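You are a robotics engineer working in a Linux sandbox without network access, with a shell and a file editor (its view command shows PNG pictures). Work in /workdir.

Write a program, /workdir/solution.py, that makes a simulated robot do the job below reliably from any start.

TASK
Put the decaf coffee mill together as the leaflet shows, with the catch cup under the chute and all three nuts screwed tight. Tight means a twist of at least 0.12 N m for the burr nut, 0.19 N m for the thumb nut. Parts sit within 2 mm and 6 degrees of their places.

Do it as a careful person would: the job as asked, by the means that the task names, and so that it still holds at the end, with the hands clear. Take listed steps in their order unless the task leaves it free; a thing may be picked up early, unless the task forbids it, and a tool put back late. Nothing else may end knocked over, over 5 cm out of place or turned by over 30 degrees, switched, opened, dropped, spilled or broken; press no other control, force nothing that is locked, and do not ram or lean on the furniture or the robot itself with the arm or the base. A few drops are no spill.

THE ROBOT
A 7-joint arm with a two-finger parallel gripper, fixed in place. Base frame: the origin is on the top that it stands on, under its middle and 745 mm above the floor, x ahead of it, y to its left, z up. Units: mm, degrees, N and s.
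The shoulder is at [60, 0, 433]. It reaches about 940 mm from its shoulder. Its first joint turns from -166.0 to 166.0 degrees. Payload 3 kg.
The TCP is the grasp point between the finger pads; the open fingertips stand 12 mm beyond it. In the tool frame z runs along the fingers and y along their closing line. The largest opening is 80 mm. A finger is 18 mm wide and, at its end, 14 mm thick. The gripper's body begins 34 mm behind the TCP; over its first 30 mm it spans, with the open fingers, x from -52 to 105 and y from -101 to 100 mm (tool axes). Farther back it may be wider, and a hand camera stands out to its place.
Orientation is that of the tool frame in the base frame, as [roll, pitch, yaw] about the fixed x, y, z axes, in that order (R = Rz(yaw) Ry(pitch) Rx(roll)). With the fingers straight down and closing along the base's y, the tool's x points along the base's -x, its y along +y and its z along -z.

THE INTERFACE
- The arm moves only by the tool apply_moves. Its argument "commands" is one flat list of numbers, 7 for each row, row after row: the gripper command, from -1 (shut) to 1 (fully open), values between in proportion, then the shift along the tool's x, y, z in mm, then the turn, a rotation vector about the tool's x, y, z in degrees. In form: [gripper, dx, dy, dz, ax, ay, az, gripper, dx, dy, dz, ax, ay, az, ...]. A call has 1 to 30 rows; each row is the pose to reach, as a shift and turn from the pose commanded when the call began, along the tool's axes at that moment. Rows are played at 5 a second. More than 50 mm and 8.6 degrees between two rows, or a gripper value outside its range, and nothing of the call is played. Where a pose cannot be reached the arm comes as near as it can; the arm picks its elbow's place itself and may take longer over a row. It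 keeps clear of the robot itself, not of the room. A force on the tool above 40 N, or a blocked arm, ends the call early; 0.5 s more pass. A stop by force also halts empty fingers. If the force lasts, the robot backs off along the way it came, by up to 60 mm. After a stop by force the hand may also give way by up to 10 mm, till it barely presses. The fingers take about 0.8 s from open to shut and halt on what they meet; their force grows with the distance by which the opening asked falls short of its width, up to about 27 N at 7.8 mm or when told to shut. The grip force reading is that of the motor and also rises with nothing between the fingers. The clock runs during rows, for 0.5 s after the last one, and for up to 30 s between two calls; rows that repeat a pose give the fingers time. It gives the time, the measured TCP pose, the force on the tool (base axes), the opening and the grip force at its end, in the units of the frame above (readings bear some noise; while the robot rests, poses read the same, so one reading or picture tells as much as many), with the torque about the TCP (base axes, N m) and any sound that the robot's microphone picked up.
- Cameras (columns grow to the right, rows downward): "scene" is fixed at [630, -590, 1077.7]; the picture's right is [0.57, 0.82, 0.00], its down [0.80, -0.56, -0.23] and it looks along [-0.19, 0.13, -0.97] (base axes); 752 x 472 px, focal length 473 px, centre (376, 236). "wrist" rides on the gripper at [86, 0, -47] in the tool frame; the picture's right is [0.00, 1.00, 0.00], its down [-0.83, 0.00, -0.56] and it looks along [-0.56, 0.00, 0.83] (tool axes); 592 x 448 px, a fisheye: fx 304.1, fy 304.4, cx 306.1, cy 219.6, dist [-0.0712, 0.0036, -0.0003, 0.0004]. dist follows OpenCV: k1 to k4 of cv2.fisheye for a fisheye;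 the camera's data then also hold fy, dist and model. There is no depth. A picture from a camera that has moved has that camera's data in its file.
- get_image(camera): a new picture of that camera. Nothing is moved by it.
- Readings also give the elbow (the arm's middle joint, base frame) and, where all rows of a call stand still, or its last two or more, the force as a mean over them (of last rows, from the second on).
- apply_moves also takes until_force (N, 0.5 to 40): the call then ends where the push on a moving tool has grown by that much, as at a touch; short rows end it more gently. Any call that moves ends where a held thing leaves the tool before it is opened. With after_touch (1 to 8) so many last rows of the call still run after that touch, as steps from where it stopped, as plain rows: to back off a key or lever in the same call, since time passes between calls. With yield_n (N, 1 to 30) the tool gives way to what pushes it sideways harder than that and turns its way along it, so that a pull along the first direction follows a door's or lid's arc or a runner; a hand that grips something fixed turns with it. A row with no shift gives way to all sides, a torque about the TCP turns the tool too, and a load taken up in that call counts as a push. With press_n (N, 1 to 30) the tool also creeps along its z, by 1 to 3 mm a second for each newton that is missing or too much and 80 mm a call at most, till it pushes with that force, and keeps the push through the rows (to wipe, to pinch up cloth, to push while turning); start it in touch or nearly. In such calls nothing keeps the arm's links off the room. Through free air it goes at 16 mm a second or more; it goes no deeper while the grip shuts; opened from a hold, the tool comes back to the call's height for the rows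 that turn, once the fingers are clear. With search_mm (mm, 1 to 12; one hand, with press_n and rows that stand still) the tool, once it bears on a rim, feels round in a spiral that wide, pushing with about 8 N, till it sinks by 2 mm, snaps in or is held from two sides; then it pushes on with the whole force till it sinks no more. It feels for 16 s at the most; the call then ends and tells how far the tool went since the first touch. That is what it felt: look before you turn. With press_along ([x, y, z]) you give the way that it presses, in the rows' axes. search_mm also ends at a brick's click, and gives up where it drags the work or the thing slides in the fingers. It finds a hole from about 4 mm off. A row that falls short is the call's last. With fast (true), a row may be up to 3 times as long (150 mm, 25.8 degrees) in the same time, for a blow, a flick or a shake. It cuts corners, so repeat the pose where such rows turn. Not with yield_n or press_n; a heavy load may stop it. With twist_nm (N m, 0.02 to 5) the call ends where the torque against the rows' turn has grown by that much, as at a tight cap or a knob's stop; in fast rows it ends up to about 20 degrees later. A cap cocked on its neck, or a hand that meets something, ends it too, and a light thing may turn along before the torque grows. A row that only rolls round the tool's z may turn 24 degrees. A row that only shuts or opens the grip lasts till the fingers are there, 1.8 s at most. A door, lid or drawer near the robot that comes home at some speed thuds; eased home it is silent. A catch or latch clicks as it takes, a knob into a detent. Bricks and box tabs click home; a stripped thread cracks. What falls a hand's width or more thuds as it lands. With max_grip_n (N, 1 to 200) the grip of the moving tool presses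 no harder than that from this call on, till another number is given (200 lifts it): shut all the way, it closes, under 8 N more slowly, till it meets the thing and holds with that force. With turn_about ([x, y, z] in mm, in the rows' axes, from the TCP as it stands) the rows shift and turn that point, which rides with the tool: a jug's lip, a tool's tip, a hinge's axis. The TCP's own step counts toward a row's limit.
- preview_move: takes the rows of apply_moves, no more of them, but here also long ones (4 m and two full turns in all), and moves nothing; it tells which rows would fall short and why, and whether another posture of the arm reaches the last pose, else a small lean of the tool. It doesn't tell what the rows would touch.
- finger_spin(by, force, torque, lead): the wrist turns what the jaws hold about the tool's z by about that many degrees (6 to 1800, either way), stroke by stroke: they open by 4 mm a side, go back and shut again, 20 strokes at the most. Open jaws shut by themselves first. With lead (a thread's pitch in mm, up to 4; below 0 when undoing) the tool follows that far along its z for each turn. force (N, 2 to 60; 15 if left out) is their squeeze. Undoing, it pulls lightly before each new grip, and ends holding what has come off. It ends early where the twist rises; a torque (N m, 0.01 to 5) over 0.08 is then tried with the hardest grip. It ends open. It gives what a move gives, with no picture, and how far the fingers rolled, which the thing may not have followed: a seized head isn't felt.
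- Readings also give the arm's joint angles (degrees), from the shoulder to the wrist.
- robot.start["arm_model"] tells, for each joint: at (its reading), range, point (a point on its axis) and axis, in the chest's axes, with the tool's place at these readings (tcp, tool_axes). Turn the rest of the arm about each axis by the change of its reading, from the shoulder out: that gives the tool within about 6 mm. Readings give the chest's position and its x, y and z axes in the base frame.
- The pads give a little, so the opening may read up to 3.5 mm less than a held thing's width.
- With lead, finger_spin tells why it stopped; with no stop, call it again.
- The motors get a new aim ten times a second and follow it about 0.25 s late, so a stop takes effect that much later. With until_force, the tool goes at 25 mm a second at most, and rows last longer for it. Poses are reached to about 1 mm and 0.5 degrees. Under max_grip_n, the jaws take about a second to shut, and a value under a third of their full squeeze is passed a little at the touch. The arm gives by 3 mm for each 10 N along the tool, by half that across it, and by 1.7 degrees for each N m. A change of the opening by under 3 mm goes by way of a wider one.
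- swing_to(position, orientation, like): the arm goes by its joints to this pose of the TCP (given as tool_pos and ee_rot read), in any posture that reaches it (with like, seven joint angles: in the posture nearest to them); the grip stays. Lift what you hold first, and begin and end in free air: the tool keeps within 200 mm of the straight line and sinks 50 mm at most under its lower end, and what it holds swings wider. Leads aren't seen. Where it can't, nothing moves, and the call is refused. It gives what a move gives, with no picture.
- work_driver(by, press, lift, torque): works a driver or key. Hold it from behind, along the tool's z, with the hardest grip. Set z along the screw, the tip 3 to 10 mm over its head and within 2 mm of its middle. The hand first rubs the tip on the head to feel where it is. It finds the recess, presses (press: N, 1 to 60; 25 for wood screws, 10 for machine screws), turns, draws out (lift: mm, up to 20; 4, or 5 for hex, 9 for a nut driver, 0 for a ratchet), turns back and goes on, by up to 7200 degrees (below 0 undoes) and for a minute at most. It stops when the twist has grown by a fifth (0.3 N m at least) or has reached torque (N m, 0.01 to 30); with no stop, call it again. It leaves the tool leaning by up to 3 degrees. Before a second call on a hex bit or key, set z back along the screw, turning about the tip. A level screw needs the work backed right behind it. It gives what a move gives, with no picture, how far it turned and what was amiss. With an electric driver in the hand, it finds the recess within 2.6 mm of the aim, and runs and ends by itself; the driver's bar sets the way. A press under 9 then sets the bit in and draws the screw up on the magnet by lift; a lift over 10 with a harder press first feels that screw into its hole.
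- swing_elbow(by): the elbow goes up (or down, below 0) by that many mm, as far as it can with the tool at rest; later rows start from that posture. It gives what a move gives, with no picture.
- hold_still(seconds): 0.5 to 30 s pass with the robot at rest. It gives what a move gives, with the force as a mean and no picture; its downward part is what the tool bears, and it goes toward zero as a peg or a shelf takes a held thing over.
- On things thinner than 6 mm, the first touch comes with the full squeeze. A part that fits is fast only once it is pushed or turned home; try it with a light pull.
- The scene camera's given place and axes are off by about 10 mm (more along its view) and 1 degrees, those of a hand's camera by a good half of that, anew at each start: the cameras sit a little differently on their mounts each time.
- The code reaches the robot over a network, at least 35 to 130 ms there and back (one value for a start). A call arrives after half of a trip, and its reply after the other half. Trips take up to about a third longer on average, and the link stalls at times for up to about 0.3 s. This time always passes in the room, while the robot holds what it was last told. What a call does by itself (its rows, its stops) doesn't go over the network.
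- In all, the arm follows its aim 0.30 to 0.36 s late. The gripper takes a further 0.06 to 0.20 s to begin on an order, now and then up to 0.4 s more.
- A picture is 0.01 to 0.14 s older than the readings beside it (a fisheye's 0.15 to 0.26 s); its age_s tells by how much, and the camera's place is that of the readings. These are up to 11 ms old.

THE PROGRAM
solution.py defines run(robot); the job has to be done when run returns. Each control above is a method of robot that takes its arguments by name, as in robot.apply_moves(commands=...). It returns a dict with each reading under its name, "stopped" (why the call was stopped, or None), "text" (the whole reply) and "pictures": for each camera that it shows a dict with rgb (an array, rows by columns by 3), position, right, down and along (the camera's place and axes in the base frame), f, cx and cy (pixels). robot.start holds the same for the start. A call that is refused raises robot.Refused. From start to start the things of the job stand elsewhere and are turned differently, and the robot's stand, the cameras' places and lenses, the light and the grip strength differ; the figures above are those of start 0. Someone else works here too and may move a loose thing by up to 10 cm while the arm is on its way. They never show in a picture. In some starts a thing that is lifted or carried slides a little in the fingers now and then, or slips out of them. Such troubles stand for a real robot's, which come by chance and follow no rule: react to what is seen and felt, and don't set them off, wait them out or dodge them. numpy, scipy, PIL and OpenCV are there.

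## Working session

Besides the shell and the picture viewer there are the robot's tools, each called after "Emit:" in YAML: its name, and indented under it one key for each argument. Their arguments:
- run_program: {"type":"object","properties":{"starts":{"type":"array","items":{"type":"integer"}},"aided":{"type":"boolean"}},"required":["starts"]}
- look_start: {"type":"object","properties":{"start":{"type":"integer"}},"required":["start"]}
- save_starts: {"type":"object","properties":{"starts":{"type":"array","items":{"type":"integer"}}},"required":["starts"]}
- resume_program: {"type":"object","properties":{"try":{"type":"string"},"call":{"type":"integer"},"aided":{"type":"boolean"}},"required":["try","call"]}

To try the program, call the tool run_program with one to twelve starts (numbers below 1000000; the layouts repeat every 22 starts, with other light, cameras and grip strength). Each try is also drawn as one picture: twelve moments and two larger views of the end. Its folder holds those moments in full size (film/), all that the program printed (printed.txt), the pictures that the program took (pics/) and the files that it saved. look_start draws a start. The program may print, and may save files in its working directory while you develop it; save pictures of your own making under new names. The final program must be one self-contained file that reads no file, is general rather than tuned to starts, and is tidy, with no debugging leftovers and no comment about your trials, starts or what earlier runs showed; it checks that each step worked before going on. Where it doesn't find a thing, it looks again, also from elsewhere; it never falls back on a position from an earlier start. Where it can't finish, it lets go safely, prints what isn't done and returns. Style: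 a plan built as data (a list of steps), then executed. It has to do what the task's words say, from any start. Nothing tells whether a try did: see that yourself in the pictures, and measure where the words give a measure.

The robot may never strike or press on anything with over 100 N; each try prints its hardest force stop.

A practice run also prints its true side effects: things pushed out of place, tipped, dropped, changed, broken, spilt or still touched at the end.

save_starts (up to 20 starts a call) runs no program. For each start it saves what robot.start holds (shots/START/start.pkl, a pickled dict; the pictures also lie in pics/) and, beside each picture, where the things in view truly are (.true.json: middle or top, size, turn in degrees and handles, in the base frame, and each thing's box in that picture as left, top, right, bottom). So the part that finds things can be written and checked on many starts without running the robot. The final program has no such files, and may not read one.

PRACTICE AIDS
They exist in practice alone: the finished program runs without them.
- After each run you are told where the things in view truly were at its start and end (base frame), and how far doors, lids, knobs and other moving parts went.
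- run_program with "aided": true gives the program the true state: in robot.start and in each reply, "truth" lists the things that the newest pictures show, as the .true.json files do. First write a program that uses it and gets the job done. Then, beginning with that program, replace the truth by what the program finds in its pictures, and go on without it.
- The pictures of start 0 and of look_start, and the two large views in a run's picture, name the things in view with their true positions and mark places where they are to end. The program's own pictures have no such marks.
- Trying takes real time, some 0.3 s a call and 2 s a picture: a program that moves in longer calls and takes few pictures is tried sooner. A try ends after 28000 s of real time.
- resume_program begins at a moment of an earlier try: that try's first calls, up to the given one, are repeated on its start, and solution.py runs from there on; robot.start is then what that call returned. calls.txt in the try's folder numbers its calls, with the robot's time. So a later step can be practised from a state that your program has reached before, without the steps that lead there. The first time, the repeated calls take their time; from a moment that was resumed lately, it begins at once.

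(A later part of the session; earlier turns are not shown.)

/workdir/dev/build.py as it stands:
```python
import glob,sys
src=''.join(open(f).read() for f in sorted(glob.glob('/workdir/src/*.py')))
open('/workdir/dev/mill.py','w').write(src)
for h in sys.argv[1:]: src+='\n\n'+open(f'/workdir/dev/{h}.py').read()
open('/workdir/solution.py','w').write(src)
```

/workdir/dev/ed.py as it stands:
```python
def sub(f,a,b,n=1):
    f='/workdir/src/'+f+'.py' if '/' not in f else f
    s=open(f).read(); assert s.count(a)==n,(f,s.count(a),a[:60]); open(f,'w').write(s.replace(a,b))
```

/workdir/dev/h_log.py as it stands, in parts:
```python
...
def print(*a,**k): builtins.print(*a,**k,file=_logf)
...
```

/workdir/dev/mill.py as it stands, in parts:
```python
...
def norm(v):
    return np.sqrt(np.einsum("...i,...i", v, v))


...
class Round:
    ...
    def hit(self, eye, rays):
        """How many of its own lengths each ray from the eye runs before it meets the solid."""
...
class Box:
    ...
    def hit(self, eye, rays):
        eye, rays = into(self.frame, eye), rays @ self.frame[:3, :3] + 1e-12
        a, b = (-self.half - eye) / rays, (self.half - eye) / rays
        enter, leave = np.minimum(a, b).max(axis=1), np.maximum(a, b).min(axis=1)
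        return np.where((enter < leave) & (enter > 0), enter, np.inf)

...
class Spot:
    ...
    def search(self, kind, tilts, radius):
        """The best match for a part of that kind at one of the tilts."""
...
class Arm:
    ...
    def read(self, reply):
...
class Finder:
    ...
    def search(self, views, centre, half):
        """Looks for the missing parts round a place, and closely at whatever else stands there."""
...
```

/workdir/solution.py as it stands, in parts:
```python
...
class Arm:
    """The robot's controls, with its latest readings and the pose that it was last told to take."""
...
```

```bash
cd /workdir && cat src/g_cell.py
```

```text
# ---------------------------------------------------------------------------------------------
# The workplace: what stands where, and how to get about in it
# ---------------------------------------------------------------------------------------------

class Workplace:
    """Knows the bodies around the arm, and takes the hand and its camera safely among them."""

    MANNERS = (22, False), (11, False), (11, True), (6, True)        # the gap to keep, and whether to climb

    def __init__(self, robot):
        self.arm = Arm(robot)
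        self.kinematics = Kinematics(robot.start)
        self.mount = np.eye(4)
        self.mill = None
        self.room = Body([Hollow((-2000, -2000, 0), (2000, 2000, 2000))])
        self.trunk = Body(ROBOT_TRUNK)
        self.fixed = [Body(ROBOT_PLATE)]
        self.unseen = 270
        self.loose, self.built = [], []
        self.load = None
        self.refused, self.tried = [], []
        self.random = np.random.default_rng(0)

    def obstacles(self, but=()):
        bodies = [self.room, self.trunk] + self.fixed + self.built + self.loose
        return [body for body in bodies if body not in but]

    def screens(self, but=()):
        return [body for body in [self.trunk] + self.fixed + self.built + self.loose if body not in but]

    def arm_gap(self, joints, obstacles=None):
        """The least gap round the links."""
        balls, radii = self.kinematics.balls(self.kinematics.links(joints)), self.kinematics.ball_radii
        outer = self.kinematics.ball_links >= 4
        gap = self.trunk.clearance(balls[:, outer].reshape(-1, 3), np.tile(radii[outer], len(balls)), 45) - 7
        obstacles = [body for body in obstacles or self.obstacles() if body is not self.trunk]
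        return clearance(obstacles, np.eye(4), balls.reshape(-1, 3), np.tile(radii, len(balls)), gap)

    def travel_balls(self):
        points, radii = hand_balls(self.arm.opening, 10)
        if self.load is not None:
            held = carry(self.load.frame, skin(self.load.solids, 10))
            points, radii = np.vstack([points, held]), np.r_[radii, np.ones(len(held))]
        return points, radii

    def swing_toll(self, start, end, balls, gap):
        """What a swing costs beyond its length: infinitely much if it is not free, and a good deal
        if it takes a load over the catch cup or toward the table's edge."""
        count = int(np.abs((end - start) * (1, 1, 0.6, 1, 0.5, 0.5, 0.25)).sum() / 1.5) + 3
        path = np.linspace(start, end, count)
        tools = self.kinematics.tools(path)
        places = tools[:, :3, 3]
        abroad = np.minimum(norm((places - places[0])[:, :2]), norm((places - places[-1])[:, :2])) > 40
        if (np.any(lowest(tools[abroad], balls[0]) < self.unseen) or self.arm_gap(path[1:]) <= 0
                or clearance(self.obstacles(), tools[1:], *balls, gap) < gap):
            return np.inf
        if self.load is None:
            return 0
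        x, y, _ = into(self.mill, places).T
        return 150 * np.any(np.hypot(x, y - CUP_Y)[abroad] < 55) + 4 * max(min(y[0], y[-1], -200) - y.min(), 0)

    def waypoints(self, joints):
        """Postures over the given one, and nearer to the middle of the arm's reach."""
        tool = self.kinematics.tools(joints)[0]
        out = (tool[:3, 3] - self.kinematics.points[0]) * (1, 1, 0)
        upright = aligning(tool[:3, 2], -Z)[:3, :3] @ tool[:3, :3]
        leans = [tool[:3, :3]] + [upright] * int(angle_between(tool[:3, 2], -Z) > 10)
        heights = [tool[2, 3] + 40] + [z for z in (170, 230, 290, 370) if z > tool[2, 3] + 60]
        inward, reached = self.kinematics.solve([
            pose((*(tool[:3, 3] + share * (520 - norm(out)) * unit(out))[:2], z), axes)
            for z in heights for share in (0.2, 0.5, 1) for axes in leans])
        over, close = self.kinematics.refine(np.array([pose(up * Z) @ tool for up in (30, 70, 120, 180, 250)]), joints)
        raised = joints - [(aside, back, 0, bend, 0, 0, 0) for back in (8, 18, 30)
                           for aside, bend in ((0, 0), (0, 15), (back, 5), (-back, 5))]
        return np.vstack([inward[reached], over[close], raised[raised[:, 3] > 36]])

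    def spare_gap(self, tool, balls, gap):
        """How much of the gap a swing can be asked to keep if it begins or ends at that pose."""
        return max(clearance(self.obstacles(), tool, *balls, gap + 4) - 4, -2)

    def climb(self, joints, balls, gap):
        """Postures that lead from the given one up into free air, by short swings."""
        kinematics, chain = self.kinematics, [joints]
        for _ in range(14):
            kept = self.spare_gap(kinematics.tools(chain[-1]), balls, gap)
            trials = kinematics.in_range(chain[-1] + self.random.normal(0, np.linspace(2, 12, 200), (7, 200)).T)
            tools = kinematics.tools(trials)
            costs = 40 * kinematics.strain(trials) - np.minimum(lowest(tools, balls[0]), 320)
            chain += itertools.islice((trials[k] for k in np.argsort(costs)
                                       if self.spare_gap(tools[k], balls, gap) >= gap and self.arm_gap(trials[k]) > 5
                                       and self.swing_toll(chain[-1], trials[k], balls, kept) < np.inf), 1)
        return chain

    def route(self, goal, joints, gap, climbing):
        """The poses and postures of a short way to the goal that keeps the gap. A load goes low."""
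        ends, balls = [self.arm.joints, joints], self.travel_balls()
        nodes = ends + [self.waypoints(posture) for posture in ends + [np.mean(ends, axis=0)]]
        nodes = np.vstack(nodes + [self.climb(posture, balls, gap) for posture in ends * climbing])
        tools = np.array([self.arm.tool, goal, *self.kinematics.tools(nodes[2:])])
        gaps = [self.spare_gap(tool, balls, gap) for tool in tools]
        cost = 25 + norm((nodes[:, None] - nodes) * (1, 1, 1, 1, 0.6, 0.6, 0.4))
        if self.load is not None:
            _, y, z = into(self.mill, tools[:, :3, 3]).T
            cost += z / 4 + 2 * np.maximum(-200 - y, 0)
        cost[:, [k for k in range(2, len(nodes)) if gaps[k] < 0.7 * gap or self.arm_gap(nodes[k]) < 5]] = np.inf
        for start, end in self.refused:
            cost[np.ix_(norm(nodes - start) < 10, norm(nodes - end) < 10)] = np.inf
        unknown = np.ones(cost.shape, bool)
        for impatience in range(600):
            total, before = dijkstra(cost + impatience * unknown, indices=0, return_predecessors=True)
            if np.isinf(total[1]):
                break
            way = [1]
            while way[0]:
                way.insert(0, before[way[0]])
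            unchecked = [leg for leg in zip(way, way[1:]) if unknown[leg]]
            if not unchecked:
                return [(tools[k], nodes[k]) for k in way[1:]]
            a, b = unchecked[0]
            cost[a, b] += self.swing_toll(nodes[a], nodes[b], balls, min(gaps[a], gaps[b]))
            unknown[a, b] = False
        return None

    def swing(self, goal, joints):
        """Goes straight by the joints, in stages that bow little and are short with a load. Tells
        whether the robot took them."""
        places = self.kinematics.tools(np.linspace(self.arm.joints, joints, 20))[:, :3, 3]
        bow = places - np.linspace(places[0], places[-1], 20)
        way = np.abs(joints - self.arm.joints) * (0.3, 1, 1, 1, 1, 2, 0.3)
        halts = max(np.sqrt(max(norm(bow).max() / 110, (places[[0, -1], 2].min() - places[:, 2].min()) / 10)),
                    way.max() / (120 if self.load is None else 25))
        path = np.linspace(self.arm.joints, joints, 2 + int(halts))
        for tool, posture in zip([*self.kinematics.tools(path)[1:-1], goal], path[1:]):
            try:
                self.arm.swing(tool, posture)
            except Trouble:
                self.glide(tool, posture)
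            if self.arm.stopped:
                raise Trouble(self.arm.stopped.split(";")[0])
            if norm(offset(self.arm.tool, tool)) > 5:
                self.refused.append((self.arm.joints, joints))
                return False
        return True

    def glide(self, goal, joints):
        """Goes by rows instead of a swing, if the way is short: the arm then places its elbow itself."""
        count = int(np.abs(joints - self.arm.joints).sum() / 6) + 2
        if count <= 30 and np.abs(joints - self.arm.joints)[:6].max() < 45:
            tools = self.kinematics.tools(np.linspace(self.arm.joints, joints, count))
            self.arm.follow([*tools[1:-1], goal], until_force=8)
        else:
            self.arm.rest(0.5)

    def rise_clear(self):
        """Lifts the hand straight up if it is close to something, and gains room that way."""
        balls, tools = self.travel_balls(), [pose(up * Z) @ self.arm.aim for up in range(0, 64, 8)]
        gaps = np.array([clearance(self.obstacles(), tool, *balls, 5) for tool in tools])
        if gaps.argmax() and gaps[:gaps.argmax()].min() > gaps[0] - 1.5:
            self.arm.line(tools[gaps.argmax()], 8, until_force=10)

    def travel(self, goal, joints):
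        """Takes the tool to the goal, by another way where the robot refuses one."""
        self.rise_clear()
        for _ in range(8):
            route = first(self.route(goal, joints, *manner) for manner in self.MANNERS)
            if route is None:
                break
            if all(self.swing(*stop) for stop in route):
                return
        self.tried += [joints] * 3
        raise Trouble("there is no free way for the arm")

    def failures(self, joints):
        """How much has been tried in vain with postures like these."""
        return sum(norm(joints - tried) < 30 for tried in self.tried)

    def view(self):
        view = View(self.arm.picture(), self.mount, self.arm.opening)
        self.arm.agree_with(view)
        return view

    def look_at(self, target, distance, earlier=(), slant=15, but=(), roll_apart=0):
        """A picture of the target from about that distance and slant, from another side than the
        earlier views."""
        options = list(itertools.product((1, 1.25, 1.6, 2.1), (0, 15, 30, 45), range(0, 360, 30), range(0, 360, 45)))
        far, lean, side, roll = np.array([o for o in options if o[1] or not o[2]], float).T
        back = np.sin(np.radians(lean))[:, None] * heading(side) + np.cos(np.radians(lean))[:, None] * Z
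        right = unit(np.cross(heading(roll), back))
        cameras = np.tile(np.eye(4), (len(far), 1, 1))
        cameras[:, :3] = np.stack([right, np.cross(right, back), -back, target + distance * far[:, None] * back], 2)
        tools = cameras @ inverse(HAND_CAMERA)
        balls = self.travel_balls()
        joints, reached = self.kinematics.solve(tools)
        reached &= lowest(tools, balls[0]) > self.unseen + 10
        cost = (4 * (far - 1) + np.abs(lean - slant) / 30 + (angle_between(tools[:, :3, 2], -Z) / 45) ** 2
                + self.kinematics.strain(joints) + norm(joints - self.arm.joints) / 200)
        for view in earlier:
            cost += 4 * np.maximum(1 - angle_between(back, view.eye - target) / 40, 0)
            if roll_apart:
                cost += 3 * np.maximum(1 - angle_between(right, view.frame[:3, 0]) / roll_apart, 0)
        tries = 0
        for k in sorted(np.flatnonzero(reached), key=cost.__getitem__):
            if (self.failures(joints[k]) > 2
                    or any(body.hides(cameras[k, :3, 3], target[None])[0] for body in self.screens(but))
                    or clearance(self.obstacles(), tools[k], *balls, 30) < 28 or self.arm_gap(joints[k]) < 15):
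                continue
            try:
                self.travel(tools[k], joints[k])
                return self.view()
            except Trouble:
                tries += 1
                if tries == 4 or self.arm.stopped:
                    break
        return None

    def look_round(self, target, distance, count, slant, but=(), roll_apart=0):
        """Pictures of the target from several sides."""
        views = []
        for _ in range(count):
            views += filter(None, [self.look_at(target, distance, views, slant, but, roll_apart)])
        return views

    def find_fixtures(self):
        """Finds the board with the mill and the leaflet, and how the hand camera sits."""
        overview = [View(picture) for picture in self.arm.robot.start["pictures"].values()]
        board = find_board(overview)
        for side in (0, 50, -50, 100, -100):
            if board is None:
                overview += filter(None, [self.look_at(500 * heading(side), 450), View(self.arm.picture("scene"))])
                board = find_board(overview)
        if board is None:
            raise Trouble("the parts board was not found")
        views = []
        for x in (-200, 0, 200):
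            views += filter(None, [self.look_at(carry(board, (x, 0, 0)), 430, views[-1:], roll_apart=60)])
        board = find_board(overview + views)
        if board is None or not views:
            raise Trouble("the parts board could not be looked at")
        self.mill, self.mount = calibrate(views, find_mill(views, board), self.mount)
        corners = np.vstack([into(self.mill, skin(ROBOT_PLATE, 500)), WORKSPACE])
        self.room = Body([Hollow(corners.min(axis=0), corners.max(axis=0))], self.mill)
        self.fixed += [Body(BOARD, self.mill), Body(PEGS + RESTS, self.mill), Body(MILL + SWITCH, self.mill)]
        for x in (-250, 50):
            views += filter(None, [self.look_at(carry(self.mill, (x, 170, 100)), 380, slant=25)])
        score, leaflet = find_leaflet(views, self.mill)
        behind = Body([Box((-520, 130, 0), (100, 400, 270))], self.mill)
        self.fixed.append(Body(LEAFLET_STAND, leaflet) if score > 0.3 else behind)
        self.unseen = 95
        close = self.look_round(carry(self.mill, (0, -10, 140)), 190, 4, 30, self.fixed, 90)
        self.mill, self.mount = calibrate(views + close, self.mill, self.mount)
        if edge_score(close, Body(MILL, self.mill))[0] < 0.3:
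            raise Trouble("the mill was not found")
        self.fixed[1:4] = [Body(body.solids, self.mill) for body in self.fixed[1:4]]
        return views + close

    def survey(self, aside=0):
        """Pictures of the whole board and the table round it."""
        stations = [(x, -190) for x in around(360, 180)] + [(x, 70) for x in (400, 270, 130, -130, -270, -400)]
        shift = aside * heading(self.random.uniform(0, 360))
        views = [self.look_at(carry(self.mill, (x, y, 30)) + shift, 240, slant=10) for x, y in stations + [(0, 120)]]
        return list(filter(None, views))


class Finder:
    """Keeps track of the loose parts."""

    def __init__(self, workplace):
        self.workplace = workplace
        self.table = None
        self.last_seen = None        # where the latest part was when it was lost sight of

    def take_stock(self):
        views = self.workplace.find_fixtures() + self.workplace.survey()
        self.table = find_table(views, self.workplace.mill)
        self.search(views, self.workplace.mill[:3, 3], 520)

    def missing(self):
        kinds = list(STOCK)
        for part in self.workplace.loose + self.workplace.built:
            kinds.remove(part.kind)
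        return kinds

    def search(self, views, centre, half):
        """Looks for the missing parts round a place, and closely at whatever else stands there."""
        workplace, mill = self.workplace, self.workplace.mill
        if not views:
            return
        x, y, _ = into(mill, centre)
        area = (x - half, max(y - half, into(mill, self.table.frame[:3, 3])[1]), 6), (x + half, min(y + half, 300), 96)
        covered = [body for body in workplace.screens() if body.frame is not mill] + [Body(MILL[2:] + SWITCH, mill)]
        places = raised_places(views, mill, area, self.table, [Body(BOARD + PEGS + RESTS + MILL[:2], mill)], covered)
        spots = [Spot(place, views, workplace.screens()) for place in places[:3 * len(self.missing()) + 5]]
        workplace.loose += identify(spots, self.missing(), SURE)
        for spot in spots:
            if self.missing() and not any(covers(part, spot.place) for part in workplace.loose):
                close = Spot(spot.place, workplace.look_round(spot.place, 170, 3, 30), workplace.screens())
                workplace.loose += identify([close], self.missing(), LIKELY)

    def examine(self, part):
        """Looks closely at a loose part and returns it as it lies now, or None if it is gone."""
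        workplace, kind = self.workplace, part.kind
        views = workplace.look_round(part.middle, 120 + kind.reach, 3, 35, [part])
        workplace.loose.remove(part)
        self.last_seen = part.middle
        spot = Spot(part.middle, views, workplace.screens())
        if not spot.views:
            return None
        tries = [spot.settled(part), spot.settled(spot.slid(part.turned(turn(X, 180)), 3, 1))]
        tries[0].score += 0.05
        for tier in range(3):
            if best_of(tries).score < SURE or not best_of(tries).rests_level():
                tries.append(spot.search(kind, likely_tilts(kind, tier), 16))
        found = best_of(tries)
        if found.score < LIKELY:
            return None
        workplace.loose.insert(0, found)
        return found

    def find(self, kind):
        """A loose part of that kind, freshly examined."""
        for _ in range(4):
            if kind in self.missing():
                self.recover()
            part = first(part for part in self.workplace.loose if part.kind is kind)
            found = part and self.examine(part)
            if found:
                return found
        raise Trouble(f"the {kind.name} was not found")

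    def recover(self):
        """Looks for the missing parts near where one was last seen, and then everywhere."""
        workplace = self.workplace
        if self.missing() and self.last_seen is not None:
            centre, self.last_seen = self.last_seen * (1, 1, 0) + 25 * Z, None
            self.search(workplace.look_round(centre, 250, 4, 25, workplace.screens()), centre, 150)
        if self.missing():
            self.recount()

    def recount(self):
        """Looks everywhere anew, and forgets the parts that are no longer where they were."""
        workplace = self.workplace
        views = workplace.survey(60)
        views += workplace.look_round(carry(workplace.mill, (0, 0, 40)), 330, 4, 35, workplace.screens())
        for part in list(workplace.loose):
            spot = Spot(part.middle, views, workplace.screens([part]))
            if spot.views and spot.settled(part).score < LIKELY:
                workplace.loose.remove(part)
        self.search(views, workplace.mill[:3, 3], 590)
```

```bash
cd /workdir && cat src/h_grasp.py
```

```text
# ---------------------------------------------------------------------------------------------
# Choosing how to take a part
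# ---------------------------------------------------------------------------------------------

YAWS = [turn(Z, yaw) for yaw in range(0, 360, 30)]
LEANS = [turn(X, 180) @ turn(Y, lean) for lean in range(-25, 51, 5)]


@dataclass(eq=False)
class Hold:
    """A way to hold a part: the tool's pose in the part's frame."""
    tool: np.ndarray
    width: float
    lean: float
    coaxial: bool
    cost: float


@dataclass
class Access:
    """How the hand gets to a part: its poses from the grip outward, and the posture at the last."""
    way: np.ndarray
    joints: np.ndarray
    opening: float
    held: np.ndarray         # the part's pose in the shut hand
    cost: float


def pad_contact(tool, band):
    """The length along which the pads touch the band."""
    line = into(tool, np.arange(band.low + 0.25, band.high, 0.5)[:, None] * Z)
    return 0.5 * np.sum((np.abs(line[:, 0]) <= 9) & (np.abs(line[:, 2] - 3) <= 9))


@functools.cache
def holds(kind):
    """All ways to hold a part; the firmer, the cheaper."""
    found, bulk = [], [Body(kind.solids + list(kind.extras))]
    for rank, band in enumerate(kind.bands):
        span = band.high - band.low
        leans = around(90 if kind.reversible else 180, 15 if len(band.spins) > 1 else 5)
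        asides = around(7, 3.5) if band.width < 30 else [0]
        heights = np.arange(band.low - 7.5, band.high + 8, np.clip(span // 3 / 2, 1.5, 4))
        for spin, shift, lean, aside, height in itertools.product(band.spins, band.shifts, leans, asides, heights):
            tool = pose((0.93 * aside, 0, height)) @ turn(X, 180) @ turn(Y, lean) @ pose(-3 * Z)
            contact = pad_contact(tool, band)
            tool = pose(shift * X) @ turn(Z, spin) @ tool
            if contact >= min(4.5, span):
                cost = (8 / min(contact, 15) + np.hypot(height - kind.balance, 2 * shift) / 80 + (aside / 7) ** 2
                        + abs(lean) / 200 + rank)
                found.append(Hold(tool, band.width, lean, not lean and not aside, cost))
    return [hold for hold in found + end_holds(kind)
            if clearance(bulk, hold.tool, *hand_balls(hold.width + 3, 4), 1) > 0.3]


def end_holds(kind):
    """The ways to hold a round part that lies on its side by its two ends."""
    if kind.keyed or kind.height > 70:
        return []
    radius = min(norm(kind.skin[np.abs(kind.skin[:, 2] - end) < 0.1, :2]).max() for end in (0, kind.height))
    return [Hold(pose(kind.middle) @ turn(X, side) @ pose((0, 0, depth - radius)), round(kind.height), 90, False, cost)
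            for side in (-90, 90) for depth, cost in ((3, 3), (0, 3.3), (-3, 3.6))]


def likenesses(part):
    """The poses at which the part would be the same as it is."""
    kind = part.kind
    if not kind.keyed and 3 < part.tilt < 177:
        part = part.turned(turn(Z, bearing(part.frame[2])))
    return np.array([part.frame @ pose(kind.middle) @ turn(X, flip) @ turn(Z, spin) @ pose(-kind.middle)
                     for spin in range(0, 360, kind.period if kind.keyed else 15)
                     for flip in ((0, 180) if kind.reversible else (0,))])


def awkwardness(tools):
    """Grows as the fingers point less straight down, and as they close less level."""
    slant, roll = angle_between(tools[..., :3, 2], -Z), np.abs(angle_between(tools[..., :3, 1], Z) - 90)
    return np.where((slant < 62) & (roll < 30), (slant / 45) ** 2 + (roll / 25) ** 2, np.inf)


class Planner:
    """Finds holds for a part, and straight ways of access that are free and within the arm's reach."""

    def __init__(self, workplace, part, obstacles=None):
        self.workplace, self.kinematics, self.part = workplace, workplace.kinematics, part
        self.obstacles = obstacles or workplace.obstacles([part])
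        self.frames = likenesses(part)

    def pick(self, hold, limit=np.inf):
        """The best access for taking the part. From the mill it has to rise over the posts."""
        bottom = lowest(self.frames[:1], self.part.kind.hull)[0]
        return self.access(self.frames, hold, max(POST_TOP + 10 - bottom, 45) if bottom > 100 else 45, True, limit)

    def access(self, frames, hold, rise, picking, limit=np.inf):
        """The best access for that hold, with the part at any of the frames."""
        tools = frames @ hold.tool
        points, radii = hand_balls(hold.width + 5, 12)
        costs = awkwardness(tools)
        keep = np.flatnonzero((costs < limit) & (lowest(tools, points) > 1))
        keep = [k for k in keep if clearance(self.obstacles, tools[k], points, radii, 1) > 0]
        if not keep:
            return None
        frames, tools, best = frames[keep], tools[keep], None
        joints, reached = self.kinematics.solve(tools)
        costs = costs[keep] + self.kinematics.strain(joints) + self.workplace.failures(joints)
        for k in sorted(np.flatnonzero(reached), key=costs.__getitem__):
            if costs[k] >= limit:
                break
            ways = [Z] + [-tools[k, :3, 2]] * int(picking and tools[k, 2, 2] > -0.99)
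            for (way, detour), play in itertools.product(zip(ways, (0, 0.3)), (16, 7) if picking else (9, 5)):
                found = self.approach(self.part if picking else Part(self.part.kind, frames[k]), tools[k], joints[k],
                                      rise * way, min(hold.width + play, 80))
                if found is not None:
                    found.cost += costs[k] + detour + 0.5 * (play < 8)
                    if found.cost < limit:
                        best, limit = found, found.cost
                    break
        return best

    def approach(self, part, tool, joints, way, opening):
        """The access along that way, if it is free."""
        balls = hand_balls(opening, 4)
        if clearance(self.obstacles, tool, *balls, 1) < 0.3:
            return None
        shifts = np.array([pose(share * way) for share in np.linspace(0, 1, int(norm(way) / 9) + 2)])
        beside = [body for body in self.obstacles if body is not self.workplace.room and body.solids is not BOARD]
        room = clearance(beside, shifts @ tool, *balls, 10)
        if room < 0.3 or clearance([part], shifts[1:] @ tool, *balls, 1) < 0.3:
            return None
        if part is self.part and (clearance(beside, shifts[-1] @ tool, *balls, 10) < 6
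                                  or clearance(beside, shifts[1:] @ part.frame, part.kind.skin, 0, 1) < -1.5):
            return None
        postures, reached = self.kinematics.refine(shifts[[0, -1]] @ tool, joints)
        if (not reached.all() or np.ptp(postures, axis=0).max() > 40
                or self.workplace.arm_gap(postures, self.obstacles) < 3
                or room < 4 and clearance(beside, shifts @ tool, hand_skin(3), 0, 3) < 3):
            return None
        return Access(shifts @ tool, postures[1], opening, inverse(tool) @ part.frame, 0.8 * (1 - room / 10) ** 2)

    def cheapest(self, options):
        """The best of the options, each a hold with the frames at which the part may be put, how
        far the hand rises there and what that costs: the hold, the access to take and that to put."""
        best, limit, picks = None, np.inf, {}
        bounds = [(awkwardness(self.frames @ hold.tool).min(), awkwardness(goals @ hold.tool).min(), hold.cost + cost)
                  for hold, goals, _, cost in options]
        for k in np.argsort([sum(bound) for bound in bounds]):
            (hold, goals, rise, _), cost = options[k], bounds[k][2]
            if sum(bounds[k]) >= limit:
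                break
            if hold not in picks:
                picks[hold] = self.pick(hold, limit - hold.cost)
            pick = picks[hold]
            put = pick and self.access(goals, hold, rise, False, limit - cost - pick.cost)
            if put:
                best, limit = (hold, pick, put), cost + pick.cost + put.cost - 0.15
            limit -= 0.01
        return best

    def likely_holds(self):
        return [hold for hold in holds(self.part.kind) if awkwardness(self.frames @ hold.tool).min() < np.inf]

    def within_reach(self):
        return any(self.pick(hold, 3.5) for hold in sorted(self.likely_holds(), key=lambda hold: hold.cost))

    def direct(self, seat, rise, screwed):
        """How to take the part straight to its seat. A nut needs room for the hand to turn there."""
        goals = likenesses(seat)
        usable = [hold for hold in self.likely_holds() if abs(hold.lean) <= 60 and (hold.coaxial or not screwed)]
        if screwed:
            usable = [hold for hold in usable
                      if clearance(self.obstacles, goals @ hold.tool, *hand_balls(hold.width + 15, 4), 2) > 1]
        return self.cheapest([(hold, goals, rise, 0) for hold in usable])

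    def parking_places(self):
        """Poses at the three roomiest places on the board."""
        others = [body for body in self.workplace.screens([self.part]) if body.solids is not BOARD]
        local = lattice(around(300, 20), around(100, 20), [0]).reshape(-1, 3)
        places = carry(self.workplace.mill, local + BOARD_MIDDLE + BOARD_TOP * Z)
        room = np.minimum([clearance(others, pose(place), np.array([8 * Z, 70 * Z]), 0, 110) for place in places],
                          (BOARD_HALF - np.abs(local))[:, :2].min(axis=1))
        merit = (room - np.abs(norm(places) - 540) / 8 - norm(places - self.part.middle) / 30
                 - 1e3 * (room < self.part.reach + 12))
        chosen = []
        for _ in range(3):
            place = places[merit.argmax()]
            chosen += [pose(place) @ yaw for yaw in YAWS]
            merit[norm(places - place) < 70] = -np.inf
        return np.array(chosen)

    def parkings(self, hold):
        """The options for setting the part down; the more upright it ends, the cheaper."""
        kind, options = self.part.kind, []
        for leaning in LEANS:
            frame = leaning @ inverse(hold.tool)
            tilt = angle_between(frame[:3, 2], Z)
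            rest = kind.comes_to_rest(tilt)
            if abs(tilt - rest) < (22 if 90 in kind.rests else 65):
                frame = pose(-carry(frame, kind.middle) * (1, 1, 0) - lowest(frame[None], kind.hull) * Z) @ frame
                wrong = min(rest, 180 - rest) if kind.reversible else rest
                options.append((hold, self.parking_places @ frame, 45, wrong / 4 + abs(tilt - rest) / 4))
        return sorted(options, key=lambda option: option[3])

    def by_parking(self):
        """How to take the part to where it can be taken better."""
        return self.cheapest([option for hold in self.likely_holds() for option in self.parkings(hold)[:3]])

    def parking(self):
        """The access for setting the part down as the hand holds it now, or None."""
        arm = self.workplace.arm
        hold = Hold(inverse(self.part.frame) @ arm.tool, round(arm.opening + 1), 0, False, 0)
        return first(self.access(frames, hold, rise, False) for _, frames, rise, _ in self.parkings(hold))


class Nook:
    """Searches for a way to take a part out of a tight spot. The hand may come askew and off centre:
    the fingers push the part into their hold as they shut."""

    CELL, FAR = 3, 30

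    def __init__(self, workplace, part, obstacles, least):
        self.workplace, self.part, self.obstacles, self.least = workplace, part, obstacles, least
        round_from_above = not part.kind.keyed and not 20 < part.tilt < 160
        # The play of the hand's skew, roll and lean and of its shifts aside, up and ahead, and their prices.
        self.play = np.array([45, 15, 3, 26, 1, 0.27 * part.kind.bands[0].width * round_from_above])
        self.prices = np.array([2 * (not round_from_above), 3, 0, 2.5, 0, 4])
        self.random = workplace.random
        self.corner = part.middle * (1, 1, 0) - (240, 240, 6)
        self.distances = np.full((161, 161, 113), self.FAR, np.float32)
        for body in obstacles:
            for solid in body.solids:
                self.enter(body, solid)
        frames = likenesses(part)
        grips = [(hold, tool) for hold in holds(part.kind)
                 for tool in (frames @ hold.tool)[awkwardness(frames @ hold.tool) < np.inf]]
        if not grips:
            raise Trouble(f"the {part.kind.name} offers no hold")
        self.holds, tools = zip(*grips)
        self.tools, self.costs = np.array(tools), np.array([hold.cost for hold in self.holds])
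        self.kinship = KDTree((self.tools[:, :3] * (20, 60, 20, 1)).reshape(-1, 12))

    def enter(self, body, solid):
        """Enters a solid in the grid of distances."""
        cells = (carry(body.frame, skin([solid], solid.reach / 4)) - self.corner) / self.CELL
        low, high = np.clip([cells.min(axis=0) - 11, cells.max(axis=0) + 12], 0, self.distances.shape).astype(int)
        for row in range(low[0], high[0]) if np.all(high > low) else ():
            slab = self.distances[row, low[1]:high[1], low[2]:high[2]]
            points = self.corner + self.CELL * lattice([row], *map(np.arange, low[1:], high[1:])).reshape(-1, 3)
            np.minimum(slab, solid.distance(into(body.frame, points)).reshape(slab.shape), out=slab)

    def distance(self, frames, points):
        cells = (points @ frames[:, :3, :3].transpose(0, 2, 1) + frames[:, None, :3, 3] - self.corner) / self.CELL
        return ndimage.map_coordinates(self.distances, np.moveaxis(cells, -1, 0), order=1, mode="nearest").min(axis=1)

    def hand_gaps(self, tools, openings, step):
        """How much room the hand has at each pose. The fingers need less than its body."""
        finger = skin(fingers(0)[:3], max(step / 2, 4)) + np.reshape(openings, (-1, 1, 1)) / 2 * Y
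        tips = self.distance(tools, np.concatenate([finger, finger * (1, -1, 1)], axis=1))
        return np.minimum(self.distance(tools, hand_skin(step)), np.minimum(4 * tips - 1, tips + 11))

    def arm_gaps(self, joints, reached):
        return np.array([self.workplace.arm_gap(posture, self.obstacles) + 2.5 if good else -self.FAR
                         for posture, good in zip(joints, reached)])

    def grips(self, picks, play):
        """For holds with some play: the tool's poses, the openings and where the part is pushed to."""
        tools, (skew, roll, lean, aside, up, ahead) = self.tools[picks], (play * self.play).T[..., None]
        pads, closing = tools[:, :3, 3] + 6 * tools[:, :3, 2], tools[:, :3, 1]
        push = motions(skew * Z, pads, 0) @ motions(0 * pads, pads, aside * closing * (1, 1, 0))
        shifts = up * Z + ahead * tools[:, 2:3, 2] ** 2 * tools[:, :3, 0]
        tools = push @ motions(roll * np.cross(closing, Z) + lean * closing, pads, shifts) @ tools
        local = (carry(self.part.frame, self.part.kind.hull) - tools[:, None, :3, 3]) @ tools[:, :3, :3]
        openings = 5 + 2 * np.max(np.abs(local[..., 1]) * (np.abs(local[..., 0]) < 13) * (local[..., 2] < 16), axis=1)
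        return tools, np.maximum(openings, [self.holds[k].width + 5 for k in picks]), push @ self.part.frame

    def rate(self, picks, play, step):
        tools, openings, pushed = self.grips(picks, play)
        return np.min([self.hand_gaps(tools, openings, step), np.where(openings > 80, 78 - openings, 11),
                       self.hand_gaps(tools, [self.holds[k].width for k in picks], 60) + 3,
                       10 * self.distance(pose(1.5 * Z) @ pushed, self.part.kind.hull) + 11], axis=0)

    def best_grips(self):
        """Breeds holds with play toward the most room, and returns the best of them."""
        picks = self.random.integers(len(self.tools), size=60000)
        play = self.random.uniform(-1, 1, (len(picks), 6)) * self.random.choice((0.2, 1), (len(picks), 6))
        for spread in (0.3, 0.2, 0.15, 0.12, 0.1, 0.08, 0.06, 0.05, 0.04, 0.03, 0):
            for step, count in ((50, 1500), (12, 200), (3, 200)):
                batches = np.array_split(np.arange(len(picks)), 20)
                gaps = np.concatenate([self.rate(picks[batch], play[batch], step) for batch in batches])
                keep = self.fittest(picks, play, gaps, count)
                picks, play, gaps = picks[keep], play[keep], gaps[keep]
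            joints, reached = self.workplace.kinematics.solve(self.grips(picks, play)[0])
            gaps = np.minimum(gaps, self.arm_gaps(joints, reached & (self.workplace.failures(joints) < 7)))
            keep = self.fittest(picks, play, gaps, 40)
            if not spread:
                return [(picks[[k]], play[[k]], gaps[k]) for k in keep if gaps[k] > self.least]
            akin = self.kinship.query(self.kinship.data[picks[keep]], 40)[1].T.ravel()
            picks, play = np.r_[np.tile(picks[keep], 20), akin % len(self.tools)], np.tile(play[keep], (60, 1))
            play[len(keep):] += self.random.normal(0, spread, play[len(keep):].shape) * (0.4, 1, 2, 0.6, 2, 2)
            play = np.clip(play, -1, 1)

    def fittest(self, picks, play, gaps, count):
        costs = 3 * self.costs[picks] + np.abs(play) @ self.prices - gaps - 4 * np.minimum(gaps - 4.5, 0)
        return np.argsort(costs)[:count]

    def step_out(self, tool, joints, opening, held):
        """The best small step upward: the gap, the tool's pose and the posture after it."""
        astride = clearance([self.part], tool, *hand_balls(opening, 4), 9) < 8
        closing, best = tool[:3, 1], np.array([Z, 0 * Z])
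        for spread in (0.8, 0.3):
            trials = best + self.random.normal(0, spread, (300, 2, 3)) * np.linspace(0, 1.5, 300)[:, None, None]
            shifts, turns = trials.transpose(1, 0, 2)
            shifts[:, 2] = np.maximum(shifts[:, 2], 0.5)
            if astride:
                shifts, turns = shifts - np.outer(shifts @ closing, closing), turns[:, :1] * closing
            tools = motions(1.2 * turns, tool[:3, 3], 7 * unit(shifts)) @ tool
            merits = 2 * unit(shifts)[:, 2] - 0.3 * norm(turns)
            load = 5 * self.distance(tools @ held, self.part.kind.hull) + 3
            keep = np.argsort(-merits - np.minimum(self.hand_gaps(tools, opening, 12), load))[:25]
            postures, reached = self.workplace.kinematics.refine(tools[keep], joints)
            gaps = np.min([self.hand_gaps(tools[keep], opening, 3), load[keep], self.arm_gaps(postures, reached)], 0)
            k = np.argmax(gaps + merits[keep])
            best = trials[keep[k]]
        return gaps[k], tools[keep[k]], postures[k]

    def way_out(self, tool, opening, held):
        """Small steps from the tool's pose out into free air, and the posture there."""
        way, joints = [tool], self.workplace.kinematics.solve(tool)[0][0]
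        while len(way) < 30:
            gap, tool, joints = self.step_out(tool, joints, opening, held)
            if gap < self.least:
                break
            way.append(tool)
            if gap > 23 and len(way) > 6:
                return np.array(way), joints
        return None

    def access(self):
        """A hold with its access, or None."""
        for picks, play, gap in self.best_grips()[::4]:
            (tool,), (opening,), _ = self.grips(picks, play)
            held = inverse(self.tools[picks[0]]) @ self.part.frame
            out = self.way_out(tool, opening, held)
            if out is not None:
                return self.holds[picks[0]], Access(*out, opening, held, -gap)
        return None
```

```bash
cd /workdir && grep -n "\.torque\|\.text\b" src/*.py dev/h_*.py | cut -c1-200; grep -n "BOSS_TOP\|BASE_TOP" src/*.py | wc -l; python3 -m pyflakes solution.py 2>&1 | head; cat dev/lint.py
```

```text
src/f_arm.py:169:        self.force, self.torque = np.array(reply["contact_force"]), np.array(reply["wrist_torque"])
src/f_arm.py:170:        self.stopped, self.text = reply["stopped"] or "", reply["text"]
dev/h_log.py:9:    extra=' | '.join(l for l in self.text.split('\n') if not l.startswith(_STD)).replace("the force on the tool changed by as much as was asked; the commanded pose now lies on the row's
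dev/h_log.py:13:        print(f"   [{self.text.split()[1]}] {control[:5]} p={self.tool[:3,3]} e={(self.tool[:3,3]-aim[:3,3]).round(1)} tilt={angle_between(self.tool[:3,2],-Z):.1f} w={self.opening} F={
dev/h_trace.py:43:    _states.append(dict(t=s.arm.text.split()[1],mill=W.mill,mount=W.mount,leaflet=W.fixed[4].frame,table=s.finder.table.frame,loose=[(STOCK.index(p.kind),p.frame,p.score) for p in W.
5
python3.13: No module named pyflakes
import ast,builtins,sys,re,symtable
src=open('/workdir/dev/mill.py').read(); t=symtable.symtable(src,'m','exec'); G={s.get_name() for s in t.get_symbols() if s.is_assigned() or s.is_imported() or s.is_namespace()}
def walk(t):
    for s in t.get_symbols():
        n=s.get_name()
        if s.is_global() and s.is_referenced() and n not in G and not hasattr(builtins,n): print('undefined',n,'in',t.get_name())
    for c in t.get_children(): walk(c)
walk(t)
tree=ast.parse(src)
for f in ast.walk(tree):
    if isinstance(f,ast.FunctionDef):
        st={n.id for n in ast.walk(f) if isinstance(n,ast.Name) and isinstance(n.ctx,ast.Store)}|{a.arg for a in f.args.args}; ld={n.id for n in ast.walk(f) if isinstance(n,ast.Name) and isinstance(n.ctx,ast.Load)}
        for n in st-ld-{'_','self','eye'}: print('unused',n,'in',f.name)
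        if len(re.findall(r'\b'+f.name+r'\b',src))<2 and not f.name.startswith('__'): print('unused def',f.name)
for n in G:
    if len(re.findall(r'\b'+n+r'\b',src))<2: print('unused global',n)
print('long lines',[i+1 for i,l in enumerate(src.split('\n')) if len(l)>120])
```

```bash
cd /workdir && cat dev/h_log.py | cut -c1-220 | head -30; python3 - <<'E'
import sys; sys.path.insert(0,'dev')
from ed import sub
sub('f_arm','''        self.opening = reply["gripper_width"]
        self.force, self.torque = np.array(reply["contact_force"]), np.array(reply["wrist_torque"])
        self.stopped, self.text = reply["stopped"] or "", reply["text"]
''','''        self.opening, self.force = reply["gripper_width"], np.array(reply["contact_force"])
        self.stopped = reply["stopped"] or ""
''')
sub('a_geometry','''    first = np.min([solid.hit(eye, rays) for solid in solids], axis=0)
    return (1 - first) * norm(rays) > 0.4''','''    share = np.min([solid.hit(eye, rays) for solid in solids], axis=0)
    return (1 - share) * norm(rays) > 0.4''')
E
python3 - <<'E'
import re,ast
src=open('/workdir/dev/mill.py').read()
attrs=set(re.findall(r'self\.([a-zA-Z_]+)',src))
for a in sorted(attrs):
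    if len(re.findall(r'\.'+a+r'\b',src))<2 and not re.search(r'def '+a+r'\b',src) and not a.isupper(): print(a)
E
```

```text
import pickle, time, json
np.set_printoptions(precision=2, suppress=True, linewidth=170)
_call=Arm.call
_STD=('time_s','tool_pos','ee_rot','contact_force','wrist_torque','gripper_','joint angles','elbow','chest','joints allow','stops so','mean force')
def _logged(self,control,aim,**a):
    try: _call(self,control,aim,**a)
    except Trouble as e:
        print('   !!',e,np.round(a.get('position',0)),np.round(a.get('like',0))); raise
    extra=' | '.join(l for l in self.text.split('\n') if not l.startswith(_STD)).replace("the force on the tool changed by as much as was asked; the commanded pose now lies on the row's line, as far along as the tool got
    opt={k:v for k,v in a.items() if k not in('commands','position','orientation','like','seconds')}
    dq=f" dq={np.abs(self.joints-a['like']).max():.0f} q={self.joints.round().astype(int)}" if 'like' in a else ''
    if control!='hold_still' or extra:
        print(f"   [{self.text.split()[1]}] {control[:5]} p={self.tool[:3,3]} e={(self.tool[:3,3]-aim[:3,3]).round(1)} tilt={angle_between(self.tool[:3,2],-Z):.1f} w={self.opening} F={self.force} Tz={self.torque[2]}{dq} 
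Arm.call=_logged
def true_mill(robot,T=None):
    for t in T or robot.get_image(camera='wrist').get('truth') or []:
        if t['name']=='mill base': return pose((*t['centre'][:2],0))@turn(Z,t['yaw'])@pose((0,31,0))
import builtins
_logf=open('log.txt','w',buffering=1)
def print(*a,**k): builtins.print(*a,**k,file=_logf)
def say(*a): builtins.print(*a); print(*a)
text
torque
```

```bash
cd /workdir && cat >> dev/h_log.py <<'E'
_read=Arm.read
def _read2(self,reply):
    self.text,self.torque=reply['text'],np.array(reply['wrist_torque']); _read(self,reply)
Arm.read=_read2
E
python3 dev/build.py && python3 dev/lint.py && tail -22 solution.py && grep -n "open(\|truth\|pickle" solution.py; python3 -c "import solution"; mkdir -p versions; cp solution.py versions/v1.py
```

```text
long lines []
    Step("screw a thumb nut onto the right post", THUMB_NUT, (POST_X, 0, 174), POST_TOP, thread=8, twist=0.19),
    Step("set the hopper into the bridge plate", HOPPER, (0, 0, 167), 188),
    Step("put the lid on the hopper", LID, (0, 0, 239), 247),
]


def run(robot):
    assembler, to_do = Assembler(robot), list(PLAN)
    try:
        assembler.prepare(PLAN)
        for _ in range(2):
            while to_do:
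                assembler.carry_out(to_do[0])
                print("Done:", to_do.pop(0).words)
            to_do = [step for step in PLAN if step.kind in (CUP, LID) and not assembler.still_holds(step)]
            if not to_do:
                break
    except Trouble as trouble:
        print("Stopped:", trouble)
    assembler.withdraw()
    for step in to_do:
        print("Not done:", step.words)
```

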